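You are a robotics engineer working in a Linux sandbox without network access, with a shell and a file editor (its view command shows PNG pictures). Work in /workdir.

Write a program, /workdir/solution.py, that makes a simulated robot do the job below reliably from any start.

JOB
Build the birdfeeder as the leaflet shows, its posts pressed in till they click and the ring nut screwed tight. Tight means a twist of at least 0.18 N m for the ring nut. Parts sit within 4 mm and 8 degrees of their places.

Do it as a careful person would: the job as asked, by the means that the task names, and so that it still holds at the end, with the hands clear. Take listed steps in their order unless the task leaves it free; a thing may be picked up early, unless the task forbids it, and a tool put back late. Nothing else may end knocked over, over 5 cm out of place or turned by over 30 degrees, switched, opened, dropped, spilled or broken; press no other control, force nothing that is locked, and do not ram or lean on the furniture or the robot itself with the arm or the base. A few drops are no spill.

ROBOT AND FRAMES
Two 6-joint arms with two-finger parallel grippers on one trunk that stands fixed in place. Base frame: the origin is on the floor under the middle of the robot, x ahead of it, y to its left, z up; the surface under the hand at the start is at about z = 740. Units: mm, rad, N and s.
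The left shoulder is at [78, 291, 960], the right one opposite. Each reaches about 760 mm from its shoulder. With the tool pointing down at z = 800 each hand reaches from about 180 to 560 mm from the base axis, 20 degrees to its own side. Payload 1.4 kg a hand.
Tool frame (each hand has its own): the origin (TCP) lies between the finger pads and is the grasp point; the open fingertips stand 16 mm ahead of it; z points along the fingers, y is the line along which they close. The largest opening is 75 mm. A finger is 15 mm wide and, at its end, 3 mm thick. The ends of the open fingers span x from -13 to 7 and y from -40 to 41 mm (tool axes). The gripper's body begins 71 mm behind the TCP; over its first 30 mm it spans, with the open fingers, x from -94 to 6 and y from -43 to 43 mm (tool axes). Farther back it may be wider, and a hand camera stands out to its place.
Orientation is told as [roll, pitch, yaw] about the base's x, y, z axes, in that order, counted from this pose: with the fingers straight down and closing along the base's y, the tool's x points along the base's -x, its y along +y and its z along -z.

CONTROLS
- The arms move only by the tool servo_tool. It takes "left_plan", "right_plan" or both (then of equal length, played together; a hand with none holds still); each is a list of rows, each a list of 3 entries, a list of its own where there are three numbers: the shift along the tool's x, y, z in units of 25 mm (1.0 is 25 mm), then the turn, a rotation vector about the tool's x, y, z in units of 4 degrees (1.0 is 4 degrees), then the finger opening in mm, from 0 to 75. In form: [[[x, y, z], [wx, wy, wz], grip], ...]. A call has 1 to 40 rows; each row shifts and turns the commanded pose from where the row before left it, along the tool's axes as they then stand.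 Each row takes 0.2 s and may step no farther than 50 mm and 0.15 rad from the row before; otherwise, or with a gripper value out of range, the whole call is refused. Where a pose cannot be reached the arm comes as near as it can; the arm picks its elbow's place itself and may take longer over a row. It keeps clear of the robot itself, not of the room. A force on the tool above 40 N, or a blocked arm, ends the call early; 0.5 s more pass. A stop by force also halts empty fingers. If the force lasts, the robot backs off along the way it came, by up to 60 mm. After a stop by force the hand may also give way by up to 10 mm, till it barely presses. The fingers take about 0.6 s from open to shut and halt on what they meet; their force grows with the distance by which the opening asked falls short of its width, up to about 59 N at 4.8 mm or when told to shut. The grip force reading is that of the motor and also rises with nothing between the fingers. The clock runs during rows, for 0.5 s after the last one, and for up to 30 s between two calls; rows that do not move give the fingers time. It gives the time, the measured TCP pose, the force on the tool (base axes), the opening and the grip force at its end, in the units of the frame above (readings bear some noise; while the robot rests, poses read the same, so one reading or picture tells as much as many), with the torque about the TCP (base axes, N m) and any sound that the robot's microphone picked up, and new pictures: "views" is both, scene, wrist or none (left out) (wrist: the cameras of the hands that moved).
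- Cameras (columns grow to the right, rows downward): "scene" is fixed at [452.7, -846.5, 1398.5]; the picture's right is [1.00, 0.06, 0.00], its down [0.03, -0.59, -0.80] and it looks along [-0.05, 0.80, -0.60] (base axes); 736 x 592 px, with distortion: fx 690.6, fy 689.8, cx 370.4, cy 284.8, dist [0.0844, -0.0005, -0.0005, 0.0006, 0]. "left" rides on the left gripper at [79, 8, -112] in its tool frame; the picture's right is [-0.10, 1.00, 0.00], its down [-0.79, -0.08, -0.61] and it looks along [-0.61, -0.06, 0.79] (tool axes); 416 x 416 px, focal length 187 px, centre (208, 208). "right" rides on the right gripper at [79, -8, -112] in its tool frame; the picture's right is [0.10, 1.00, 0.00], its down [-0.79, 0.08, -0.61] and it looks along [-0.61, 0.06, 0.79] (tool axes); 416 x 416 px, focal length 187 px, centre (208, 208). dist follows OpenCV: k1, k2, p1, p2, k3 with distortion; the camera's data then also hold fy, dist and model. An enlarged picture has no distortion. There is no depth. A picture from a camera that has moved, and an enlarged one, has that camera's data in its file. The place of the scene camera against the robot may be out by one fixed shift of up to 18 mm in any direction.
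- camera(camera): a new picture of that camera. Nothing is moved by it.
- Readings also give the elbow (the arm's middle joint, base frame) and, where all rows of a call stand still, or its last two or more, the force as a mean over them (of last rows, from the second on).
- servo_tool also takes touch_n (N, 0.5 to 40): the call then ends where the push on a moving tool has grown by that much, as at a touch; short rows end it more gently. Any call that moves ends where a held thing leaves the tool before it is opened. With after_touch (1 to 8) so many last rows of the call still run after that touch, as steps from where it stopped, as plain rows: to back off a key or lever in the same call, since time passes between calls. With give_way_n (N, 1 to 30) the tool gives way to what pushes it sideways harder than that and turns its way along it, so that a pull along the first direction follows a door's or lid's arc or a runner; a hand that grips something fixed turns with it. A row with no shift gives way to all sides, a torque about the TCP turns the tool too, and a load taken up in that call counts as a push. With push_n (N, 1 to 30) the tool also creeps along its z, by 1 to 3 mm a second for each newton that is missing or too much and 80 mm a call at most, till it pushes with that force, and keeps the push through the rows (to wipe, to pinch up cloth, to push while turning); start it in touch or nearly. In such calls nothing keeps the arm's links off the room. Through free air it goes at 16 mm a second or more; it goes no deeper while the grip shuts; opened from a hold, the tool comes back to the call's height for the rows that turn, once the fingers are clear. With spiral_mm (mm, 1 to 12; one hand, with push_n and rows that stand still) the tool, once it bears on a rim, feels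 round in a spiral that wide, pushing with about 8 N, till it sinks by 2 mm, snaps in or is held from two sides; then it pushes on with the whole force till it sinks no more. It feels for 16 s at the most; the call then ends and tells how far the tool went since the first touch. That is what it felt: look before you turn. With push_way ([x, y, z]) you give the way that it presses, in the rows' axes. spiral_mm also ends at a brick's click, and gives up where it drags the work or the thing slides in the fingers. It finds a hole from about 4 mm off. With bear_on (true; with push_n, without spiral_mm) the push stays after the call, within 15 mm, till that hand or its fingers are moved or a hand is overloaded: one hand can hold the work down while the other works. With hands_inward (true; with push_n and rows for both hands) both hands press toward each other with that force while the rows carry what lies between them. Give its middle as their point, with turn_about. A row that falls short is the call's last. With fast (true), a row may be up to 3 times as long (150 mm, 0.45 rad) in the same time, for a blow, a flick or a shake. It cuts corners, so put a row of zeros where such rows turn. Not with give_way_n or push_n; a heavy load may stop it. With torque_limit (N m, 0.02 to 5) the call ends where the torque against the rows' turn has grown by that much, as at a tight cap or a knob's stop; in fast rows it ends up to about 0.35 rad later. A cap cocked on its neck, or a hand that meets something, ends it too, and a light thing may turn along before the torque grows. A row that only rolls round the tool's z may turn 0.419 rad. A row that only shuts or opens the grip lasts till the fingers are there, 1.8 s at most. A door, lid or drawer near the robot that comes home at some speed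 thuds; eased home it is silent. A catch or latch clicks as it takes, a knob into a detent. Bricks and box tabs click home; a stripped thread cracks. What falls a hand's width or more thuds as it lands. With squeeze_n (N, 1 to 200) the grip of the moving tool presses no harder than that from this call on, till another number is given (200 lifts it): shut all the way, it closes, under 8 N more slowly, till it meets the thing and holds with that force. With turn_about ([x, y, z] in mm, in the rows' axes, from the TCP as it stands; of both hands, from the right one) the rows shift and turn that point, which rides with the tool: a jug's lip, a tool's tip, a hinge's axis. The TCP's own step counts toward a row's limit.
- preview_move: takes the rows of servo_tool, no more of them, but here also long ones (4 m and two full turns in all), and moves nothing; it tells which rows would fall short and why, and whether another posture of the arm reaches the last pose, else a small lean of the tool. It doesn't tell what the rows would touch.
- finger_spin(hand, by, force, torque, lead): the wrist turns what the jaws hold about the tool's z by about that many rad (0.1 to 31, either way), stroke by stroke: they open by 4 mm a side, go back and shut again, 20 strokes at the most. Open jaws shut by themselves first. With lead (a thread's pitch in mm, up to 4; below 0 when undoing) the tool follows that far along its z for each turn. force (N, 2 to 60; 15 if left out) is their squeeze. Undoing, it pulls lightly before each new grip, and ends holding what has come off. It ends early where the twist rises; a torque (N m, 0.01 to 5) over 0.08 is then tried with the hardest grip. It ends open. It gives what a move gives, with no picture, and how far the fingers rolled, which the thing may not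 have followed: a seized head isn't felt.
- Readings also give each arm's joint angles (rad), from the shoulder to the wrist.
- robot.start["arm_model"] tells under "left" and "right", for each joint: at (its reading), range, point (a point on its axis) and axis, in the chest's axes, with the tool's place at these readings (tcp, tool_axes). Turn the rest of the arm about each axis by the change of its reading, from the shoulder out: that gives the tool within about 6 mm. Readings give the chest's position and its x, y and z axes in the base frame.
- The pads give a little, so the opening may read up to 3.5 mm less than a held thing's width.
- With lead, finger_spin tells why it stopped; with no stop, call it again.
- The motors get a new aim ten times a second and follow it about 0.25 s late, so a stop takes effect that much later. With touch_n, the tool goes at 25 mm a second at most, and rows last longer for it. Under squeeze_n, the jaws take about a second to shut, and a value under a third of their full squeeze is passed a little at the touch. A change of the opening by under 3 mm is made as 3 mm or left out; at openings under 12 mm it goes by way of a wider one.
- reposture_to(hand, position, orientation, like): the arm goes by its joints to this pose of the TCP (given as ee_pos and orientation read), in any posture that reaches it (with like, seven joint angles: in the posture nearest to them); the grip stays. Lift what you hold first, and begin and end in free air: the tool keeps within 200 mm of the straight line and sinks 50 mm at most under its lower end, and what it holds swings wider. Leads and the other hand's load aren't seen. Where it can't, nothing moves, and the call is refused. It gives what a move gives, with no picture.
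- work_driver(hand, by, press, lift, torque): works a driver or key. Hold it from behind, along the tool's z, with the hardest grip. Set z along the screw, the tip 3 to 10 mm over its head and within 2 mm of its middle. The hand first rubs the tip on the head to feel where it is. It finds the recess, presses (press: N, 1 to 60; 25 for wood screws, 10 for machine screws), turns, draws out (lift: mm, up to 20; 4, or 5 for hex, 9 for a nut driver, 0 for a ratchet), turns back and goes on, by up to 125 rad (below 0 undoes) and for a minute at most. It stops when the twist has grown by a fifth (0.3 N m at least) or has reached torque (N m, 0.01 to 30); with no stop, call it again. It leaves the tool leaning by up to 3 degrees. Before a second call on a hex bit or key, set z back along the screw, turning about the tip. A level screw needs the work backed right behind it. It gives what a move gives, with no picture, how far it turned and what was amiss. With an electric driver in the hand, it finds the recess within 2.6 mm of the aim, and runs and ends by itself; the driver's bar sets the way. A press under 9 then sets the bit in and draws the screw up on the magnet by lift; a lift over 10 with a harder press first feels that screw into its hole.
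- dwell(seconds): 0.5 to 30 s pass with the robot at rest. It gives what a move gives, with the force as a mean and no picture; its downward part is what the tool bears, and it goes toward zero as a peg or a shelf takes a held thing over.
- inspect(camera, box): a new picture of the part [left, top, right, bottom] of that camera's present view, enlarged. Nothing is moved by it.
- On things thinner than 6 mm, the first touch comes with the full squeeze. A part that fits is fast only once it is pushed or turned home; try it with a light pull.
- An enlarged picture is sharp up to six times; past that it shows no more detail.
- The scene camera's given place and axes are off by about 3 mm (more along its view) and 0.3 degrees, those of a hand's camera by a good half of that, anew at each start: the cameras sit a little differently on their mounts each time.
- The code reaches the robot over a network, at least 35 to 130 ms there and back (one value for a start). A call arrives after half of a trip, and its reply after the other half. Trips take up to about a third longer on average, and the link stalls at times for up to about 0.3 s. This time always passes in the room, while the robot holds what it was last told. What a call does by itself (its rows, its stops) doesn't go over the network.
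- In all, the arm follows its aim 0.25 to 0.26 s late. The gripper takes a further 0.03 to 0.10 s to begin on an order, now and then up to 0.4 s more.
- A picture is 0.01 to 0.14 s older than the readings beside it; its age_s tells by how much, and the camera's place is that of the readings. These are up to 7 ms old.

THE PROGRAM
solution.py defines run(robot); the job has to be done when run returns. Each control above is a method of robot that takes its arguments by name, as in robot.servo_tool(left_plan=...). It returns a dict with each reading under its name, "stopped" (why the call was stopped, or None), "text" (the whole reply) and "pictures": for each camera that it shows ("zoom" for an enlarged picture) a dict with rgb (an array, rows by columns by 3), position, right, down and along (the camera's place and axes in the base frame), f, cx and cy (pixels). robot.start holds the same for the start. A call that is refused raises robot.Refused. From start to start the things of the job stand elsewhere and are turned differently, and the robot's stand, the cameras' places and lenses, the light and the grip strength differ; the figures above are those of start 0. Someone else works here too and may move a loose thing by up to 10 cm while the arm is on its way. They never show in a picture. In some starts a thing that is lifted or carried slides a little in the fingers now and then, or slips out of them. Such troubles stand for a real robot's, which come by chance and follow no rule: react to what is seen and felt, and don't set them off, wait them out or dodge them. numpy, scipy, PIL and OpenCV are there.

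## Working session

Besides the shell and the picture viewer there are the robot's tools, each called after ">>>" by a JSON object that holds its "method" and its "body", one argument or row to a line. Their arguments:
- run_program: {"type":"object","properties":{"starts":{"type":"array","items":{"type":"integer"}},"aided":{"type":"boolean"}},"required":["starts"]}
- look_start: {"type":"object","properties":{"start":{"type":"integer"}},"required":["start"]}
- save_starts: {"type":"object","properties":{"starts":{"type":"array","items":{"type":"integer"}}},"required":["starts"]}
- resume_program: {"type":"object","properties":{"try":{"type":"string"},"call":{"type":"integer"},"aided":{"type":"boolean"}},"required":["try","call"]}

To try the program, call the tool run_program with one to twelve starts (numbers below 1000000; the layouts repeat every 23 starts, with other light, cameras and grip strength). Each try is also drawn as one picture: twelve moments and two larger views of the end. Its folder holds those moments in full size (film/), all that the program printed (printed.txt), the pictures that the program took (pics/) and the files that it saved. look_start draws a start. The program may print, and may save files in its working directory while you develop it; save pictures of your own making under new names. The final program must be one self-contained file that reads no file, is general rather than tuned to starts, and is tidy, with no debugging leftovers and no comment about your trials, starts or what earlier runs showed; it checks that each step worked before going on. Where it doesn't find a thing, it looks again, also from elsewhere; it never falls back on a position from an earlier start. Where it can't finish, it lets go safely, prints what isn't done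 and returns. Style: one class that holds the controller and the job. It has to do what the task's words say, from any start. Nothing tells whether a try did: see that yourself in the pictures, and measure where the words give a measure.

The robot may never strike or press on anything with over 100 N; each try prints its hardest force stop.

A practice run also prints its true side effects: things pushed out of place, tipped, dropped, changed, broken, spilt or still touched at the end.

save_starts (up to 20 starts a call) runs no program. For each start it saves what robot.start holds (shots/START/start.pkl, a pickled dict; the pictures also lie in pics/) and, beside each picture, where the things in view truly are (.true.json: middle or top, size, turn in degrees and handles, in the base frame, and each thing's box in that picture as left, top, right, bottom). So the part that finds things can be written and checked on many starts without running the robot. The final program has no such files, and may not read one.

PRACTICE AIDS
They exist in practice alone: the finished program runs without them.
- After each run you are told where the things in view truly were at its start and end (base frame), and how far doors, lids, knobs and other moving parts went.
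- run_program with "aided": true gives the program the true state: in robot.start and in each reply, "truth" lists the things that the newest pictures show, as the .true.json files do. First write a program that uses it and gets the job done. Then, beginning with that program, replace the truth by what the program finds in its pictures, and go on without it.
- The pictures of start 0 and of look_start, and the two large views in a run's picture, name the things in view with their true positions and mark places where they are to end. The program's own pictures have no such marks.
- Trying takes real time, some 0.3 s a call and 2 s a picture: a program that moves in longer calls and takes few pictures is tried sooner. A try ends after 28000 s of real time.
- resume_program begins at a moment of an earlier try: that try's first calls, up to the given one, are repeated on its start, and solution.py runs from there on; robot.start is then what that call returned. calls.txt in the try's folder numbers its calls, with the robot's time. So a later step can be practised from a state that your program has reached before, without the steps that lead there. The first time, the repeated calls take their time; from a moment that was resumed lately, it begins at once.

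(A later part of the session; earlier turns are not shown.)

View /workdir/runs/071_start114/film.png

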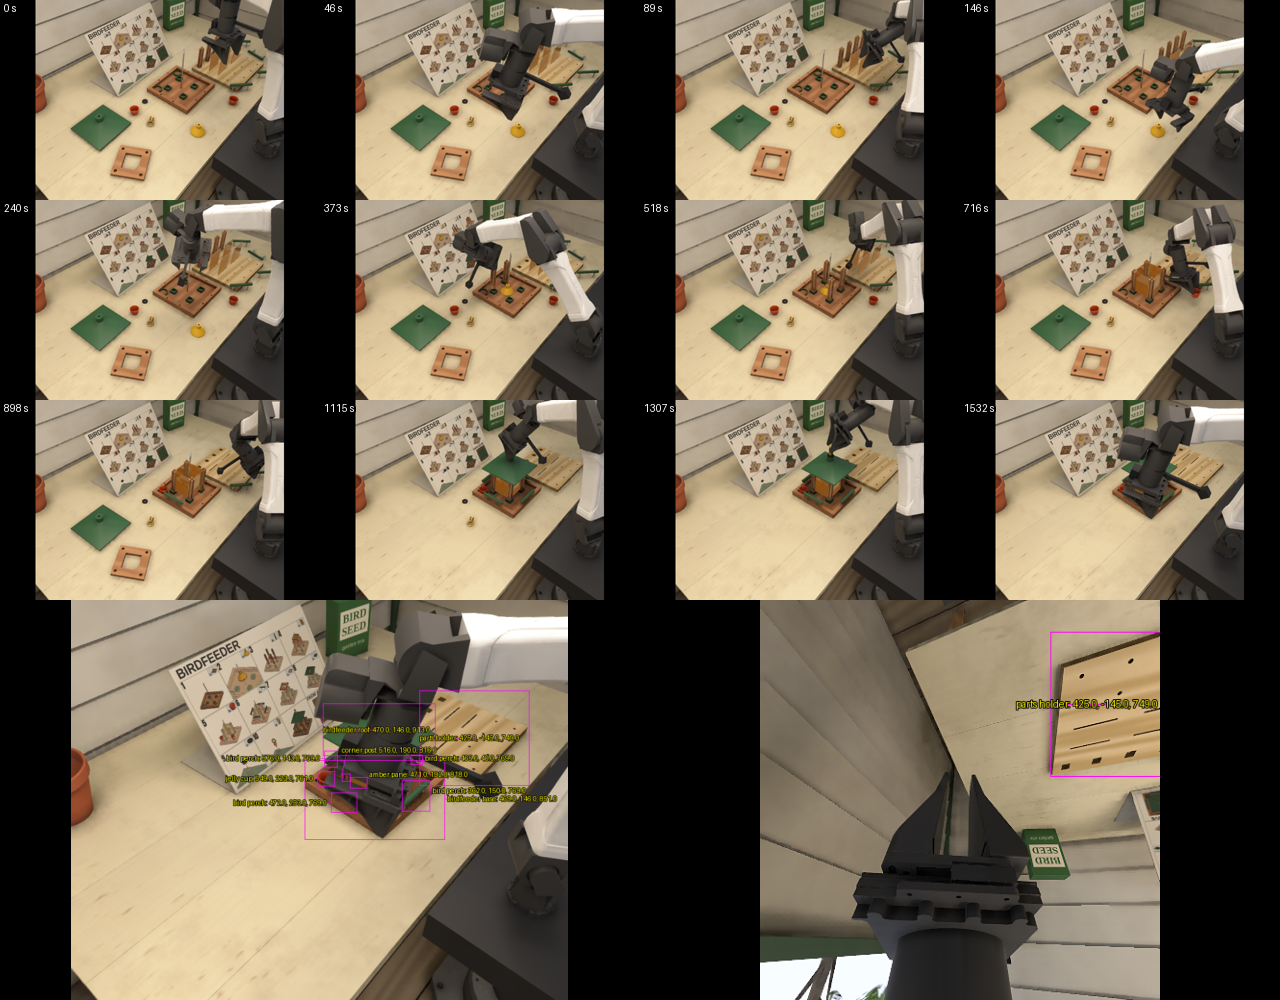

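```bash
cd /workdir && python3 - <<'E'
import glob,cv2,numpy as np,os
rs=sorted(glob.glob('runs/071_start*'))
A=[];B=[]
for r in rs:
    p=sorted(glob.glob(r+'/pics/*_zoom.png'),key=lambda f:int(os.path.basename(f).split('_')[0]))
    im=cv2.resize(cv2.imread(p[-1]),(400,400)); cv2.putText(im,r[-3:]+' '+os.path.basename(p[-1]),(5,20),0,0.6,(0,0,255),2); A.append(im)
    f=sorted(glob.glob(r+'/film/*png'))
    im=cv2.imread(f[-2 if r.endswith('114') else -1]); im=cv2.resize(im,(490,394)); cv2.putText(im,r[-3:],(5,20),0,0.6,(0,0,255),2); B.append(im)
g=lambda L:np.vstack([np.hstack(L[i:i+4]) for i in range(0,12,4)])
cv2.imwrite('pics/nuts071.png',g(A)); cv2.imwrite('pics/ends071.png',g(B))
E
```

```text
(no output)
```

View /workdir/pics/nuts071.png

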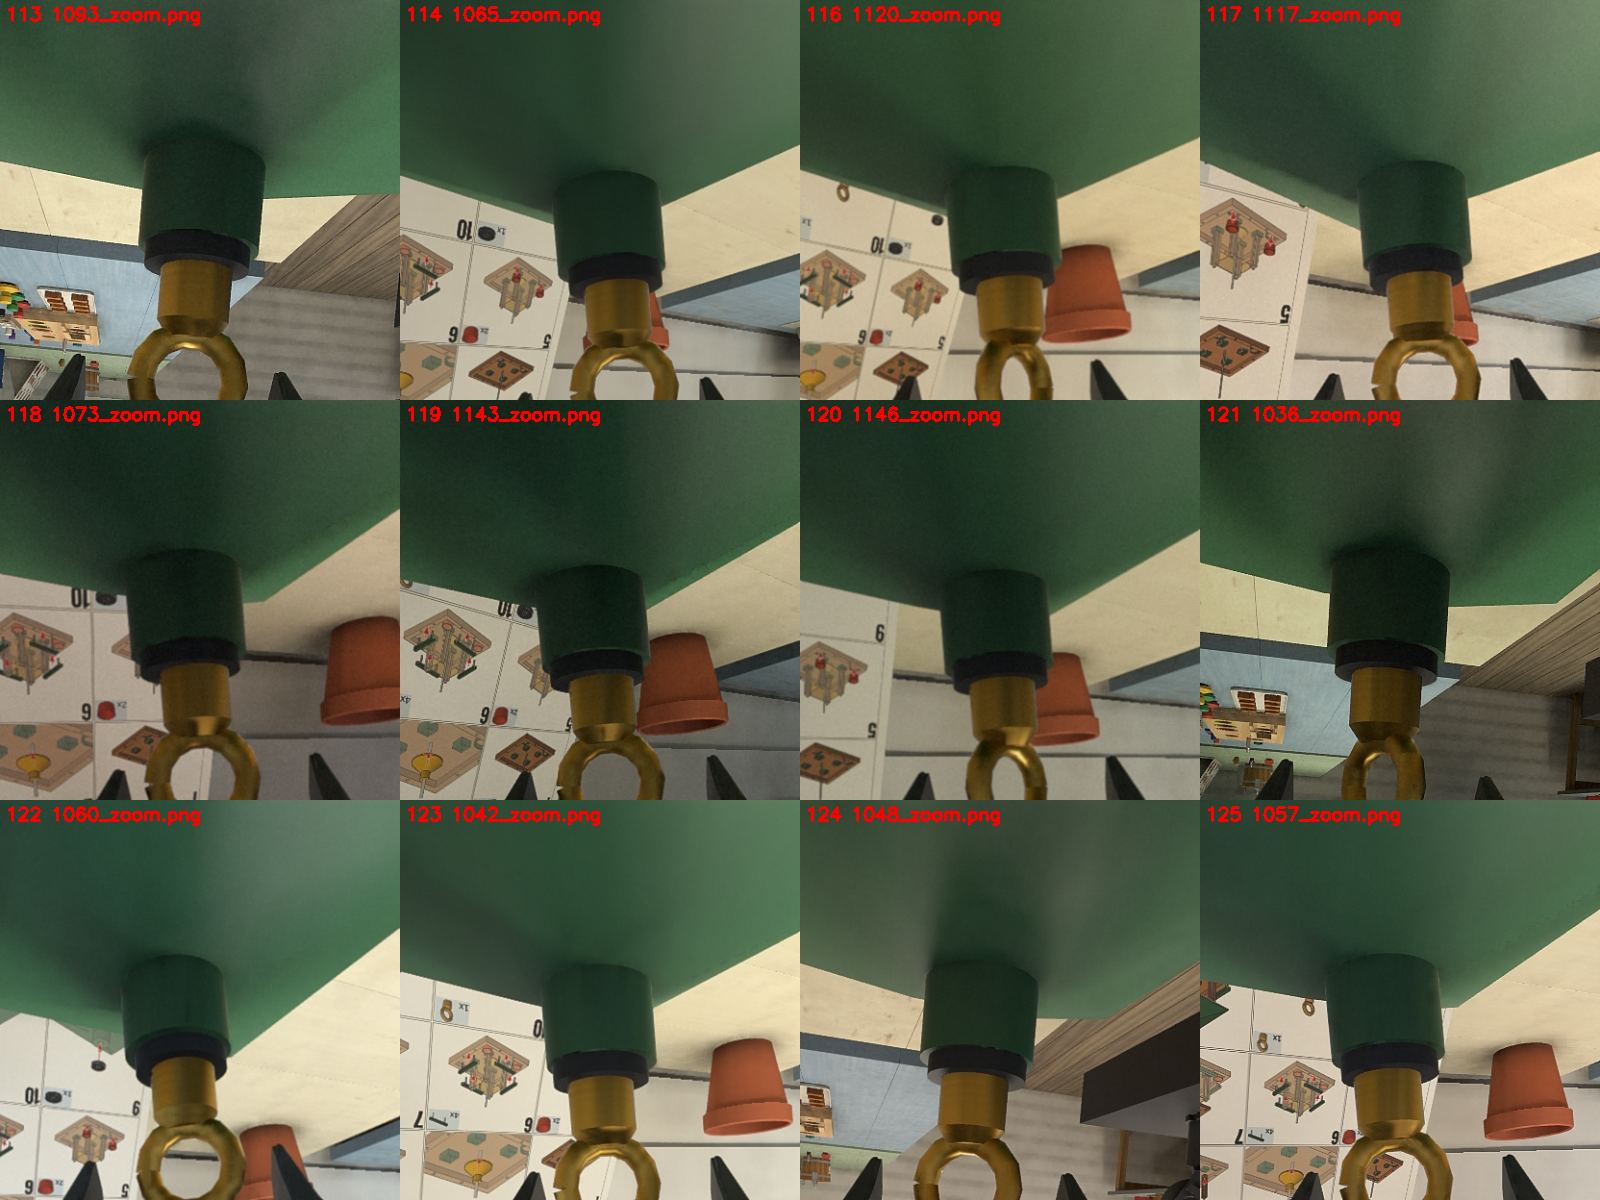

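View /workdir/pics/ends071.png

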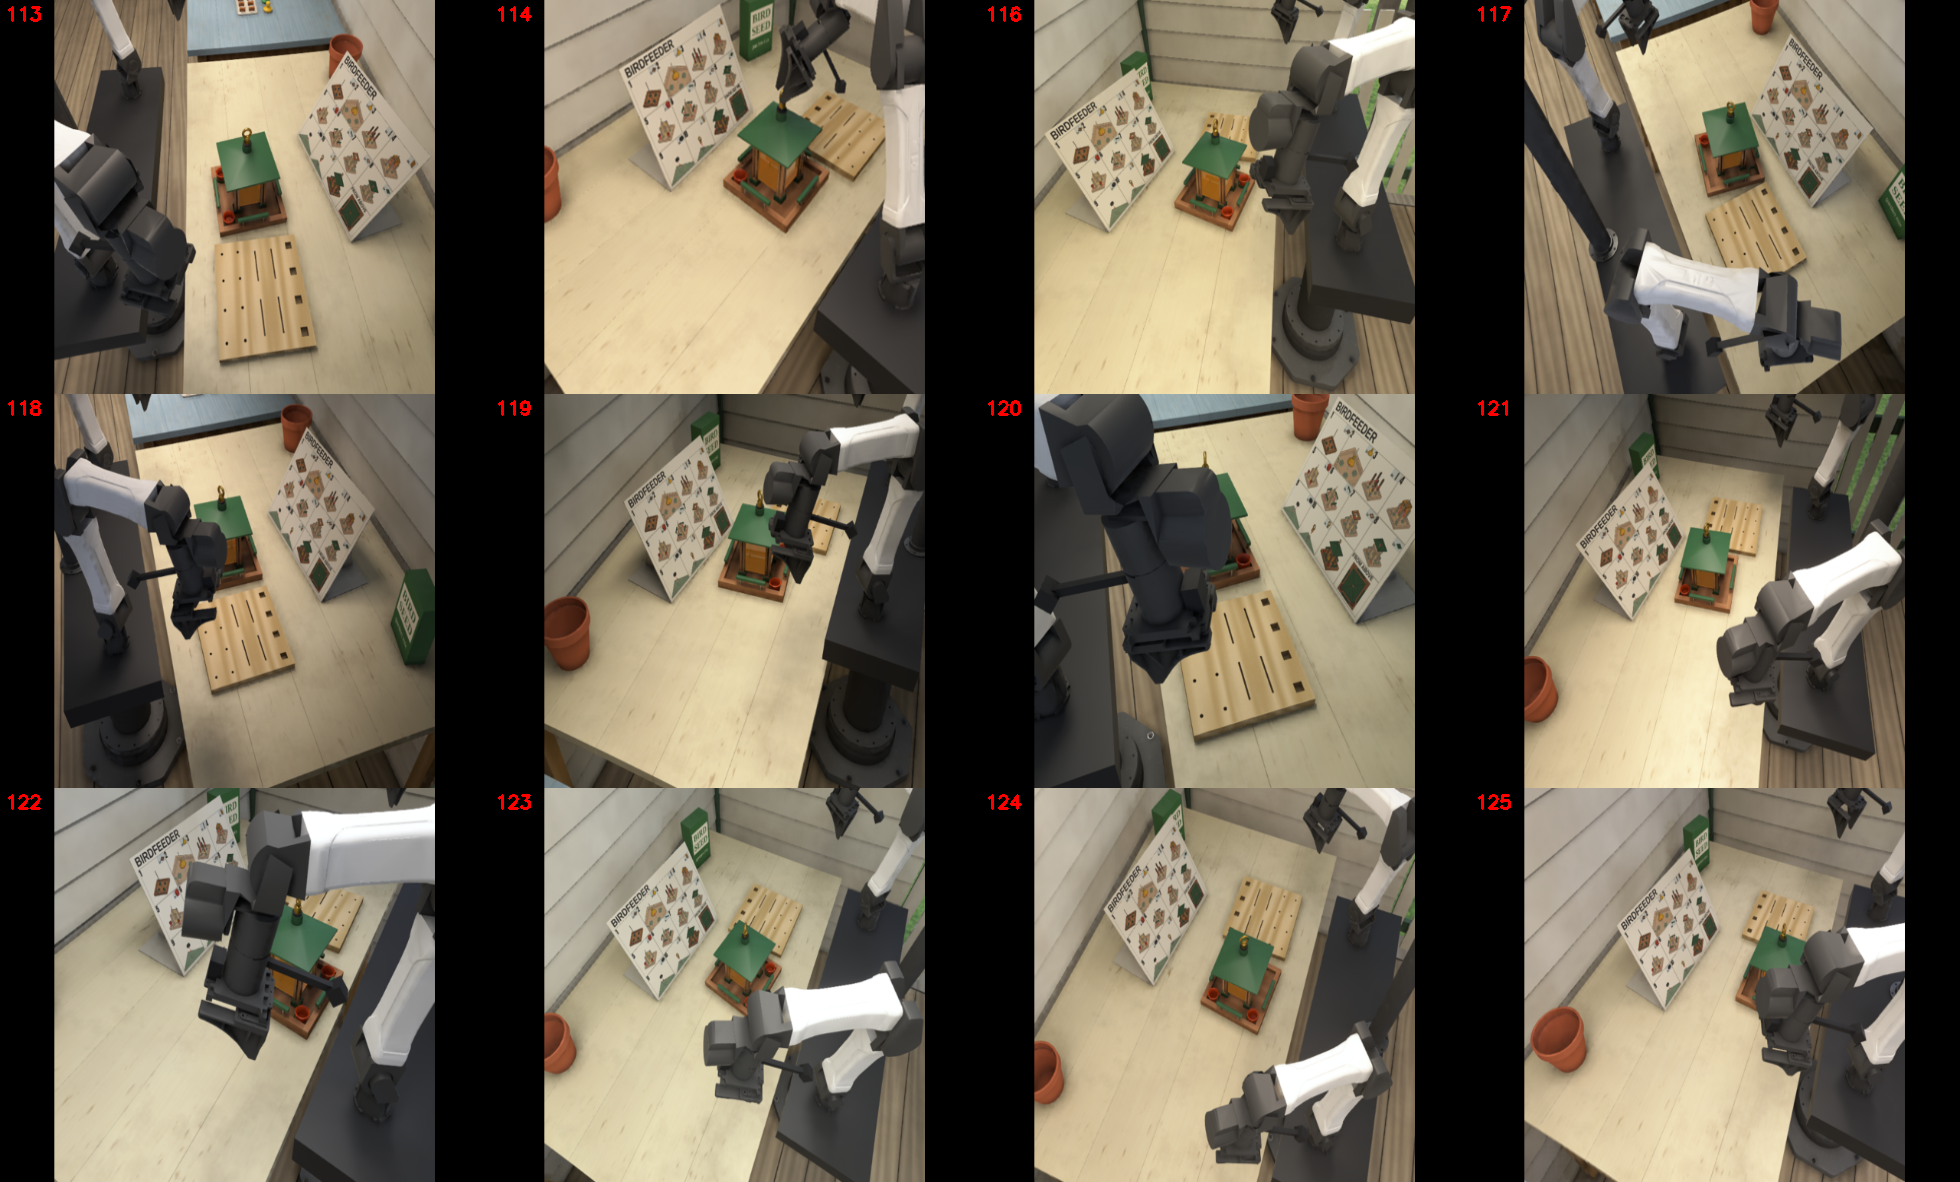

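```bash
cd /workdir && for r in runs/071_start*; do echo $r; grep -vE '^[0-9]+ [0-9.]+ s (servo_tool|inspect|camera)$' $r/calls.txt | cut -c1-160 | head -8; echo -n ' camera calls at: '; grep 'camera$' $r/calls.txt | awk '{printf "%s(%d) ", $1,$2}'; echo; done; cat runs/071_start114/printed.txt; cat runs/071_start114/pics/500*.json | head -c 600
```

```text
runs/071_start113
 camera calls at: 6(10) 10(20) 13(29) 16(40) 19(49) 23(56) 26(63) 30(71) 33(79) 37(86) 40(93) 43(100) 46(107) 88(184) 98(201) 100(203) 103(207) 108(213) 111(218) 116(222) 118(225) 120(229) 122(231) 124(236) 126(239) 129(243) 132(247) 135(255) 139(265) 142(272) 145(276) 147(280) 
runs/071_start114
 camera calls at: 6(9) 13(19) 17(30) 20(41) 23(49) 65(129) 75(143) 77(146) 81(150) 83(152) 88(156) 92(161) 94(164) 97(167) 100(173) 102(178) 105(181) 109(191) 112(194) 115(202) 119(210) 122(213) 125(217) 838(1186) 
runs/071_start116
 camera calls at: 6(9) 49(80) 59(92) 61(95) 64(100) 69(104) 71(106) 73(109) 76(113) 78(115) 80(117) 82(122) 84(127) 86(130) 91(140) 93(142) 96(150) 99(156) 101(159) 105(163) 107(165) 109(168) 112(171) 114(174) 117(178) 119(179) 121(182) 123(185) 125(187) 128(193) 130(198) 132(201) 134(203) 136(205) 138(208) 140(210) 142(214) 144(216) 146(219) 149(229) 152(239) 155(248) 
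runs/071_start117
 camera calls at: 6(9) 49(100) 59(112) 61(115) 65(118) 67(122) 71(126) 73(129) 79(135) 82(138) 84(141) 86(145) 90(151) 92(154) 96(163) 99(172) 103(180) 107(183) 111(188) 
runs/071_start118
 camera calls at: 6(10) 10(19) 13(28) 16(38) 19(47) 23(54) 26(61) 31(69) 34(75) 76(164) 86(180) 88(184) 90(187) 93(192) 95(195) 100(200) 102(203) 104(206) 106(210) 108(215) 111(218) 114(227) 117(235) 120(242) 123(245) 127(250) 129(252) 131(255) 134(259) 138(263) 
runs/071_start119
 camera calls at: 6(10) 10(19) 13(29) 16(39) 19(49) 63(145) 73(158) 75(161) 78(164) 82(169) 84(172) 87(176) 92(180) 94(183) 96(185) 98(189) 101(192) 104(197) 107(203) 112(208) 116(219) 121(229) 126(239) 128(242) 131(246) 
runs/071_start120
 camera calls at: 6(11) 11(21) 14(30) 17(40) 20(49) 62(144) 67(147) 76(160) 78(163) 81(169) 86(173) 88(176) 92(180) 94(184) 96(186) 98(191) 100(196) 104(200) 107(209) 110(213) 113(221) 117(229) 119(232) 122(236) 
runs/071_start121
 camera calls at: 6(10) 10(19) 13(28) 16(38) 19(47) 23(54) 26(60) 68(134) 72(136) 81(149) 83(154) 85(157) 89(162) 93(166) 96(170) 100(174) 102(178) 104(181) 106(186) 108(192) 110(196) 113(205) 116(210) 119(217) 122(224) 125(227) 130(232) 133(235) 136(239) 139(242) 142(246) 145(249) 
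runs/071_start122
 camera calls at: 6(11) 10(20) 13(29) 16(39) 19(47) 23(55) 26(62) 31(70) 34(78) 39(86) 42(93) 45(100) 48(106) 90(212) 100(226) 102(229) 104(233) 109(238) 111(242) 115(247) 118(251) 120(253) 123(259) 125(263) 129(267) 133(276) 136(279) 139(288) 143(295) 147(299) 151(304) 
runs/071_start123
 camera calls at: 6(10) 10(22) 13(31) 16(42) 19(51) 71(155) 81(170) 83(172) 86(176) 92(182) 95(185) 97(188) 101(192) 104(196) 107(199) 110(204) 114(211) 117(215) 121(224) 124(227) 127(235) 131(243) 134(246) 137(250) 
runs/071_start124
 camera calls at: 6(11) 10(20) 13(30) 16(40) 19(49) 22(56) 25(63) 28(70) 31(78) 35(85) 38(92) 41(99) 44(105) 86(195) 96(210) 99(213) 102(219) 106(222) 108(225) 115(232) 117(236) 119(239) 121(245) 124(252) 127(255) 130(264) 134(274) 138(282) 141(285) 146(290) 149(294) 153(298) 156(301) 161(307) 
runs/071_start125
 camera calls at: 6(10) 50(113) 60(126) 62(128) 66(134) 69(137) 71(140) 76(144) 79(147) 82(150) 84(153) 87(157) 90(162) 92(167) 96(176) 99(179) 102(187) 107(196) 109(198) 112(202) 116(205) 
Setback: the left arm was stopped on its way.
The birdfeeder is built.cat: 'runs/071_start114/pics/500*.json': No such file or directory
```

```bash
cd /workdir && sed -n 822,850p runs/071_start114/calls.txt | tr '\n' ';'; python3 - <<'E'
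import glob,cv2,numpy as np,os
r='runs/071_start114'
p=sorted(glob.glob(r+'/pics/*.png'),key=lambda f:int(os.path.basename(f).split('_')[0]))
k=max(i for i,f in enumerate(p) if 'zoom' not in f and int(os.path.basename(f).split('_')[0])<1000)
L=[]
for f in p[k-5:k+7]:
    im=cv2.resize(cv2.imread(f),(340,340)); cv2.putText(im,os.path.basename(f),(5,20),0,0.6,(0,0,255),2); L.append(im)
cv2.imwrite('pics/s114.png',np.vstack([np.hstack(L[i:i+4]) for i in range(0,12,4)]))
E
```

```text
822 1166.9 s servo_tool;823 1170.3 s servo_tool;824 1170.4 s inspect;825 1171.5 s servo_tool;826 1172.3 s servo_tool;827 1172.3 s inspect;828 1173.2 s servo_tool;829 1174.0 s servo_tool;830 1175.0 s servo_tool;831 1176.0 s servo_tool;832 1177.3 s servo_tool;833 1178.3 s servo_tool;834 1179.4 s servo_tool;835 1182.6 s servo_tool;836 1182.7 s inspect;837 1186.2 s servo_tool;838 1186.2 s camera;839 1187.0 s inspect;840 1193.7 s servo_tool;841 1193.8 s inspect;842 1194.8 s servo_tool;843 1195.6 s servo_tool;844 1195.7 s inspect;845 1196.5 s servo_tool;846 1197.3 s servo_tool;847 1198.3 s servo_tool;848 1199.3 s servo_tool;849 1200.7 s servo_tool;850 1201.7 s servo_tool;
```

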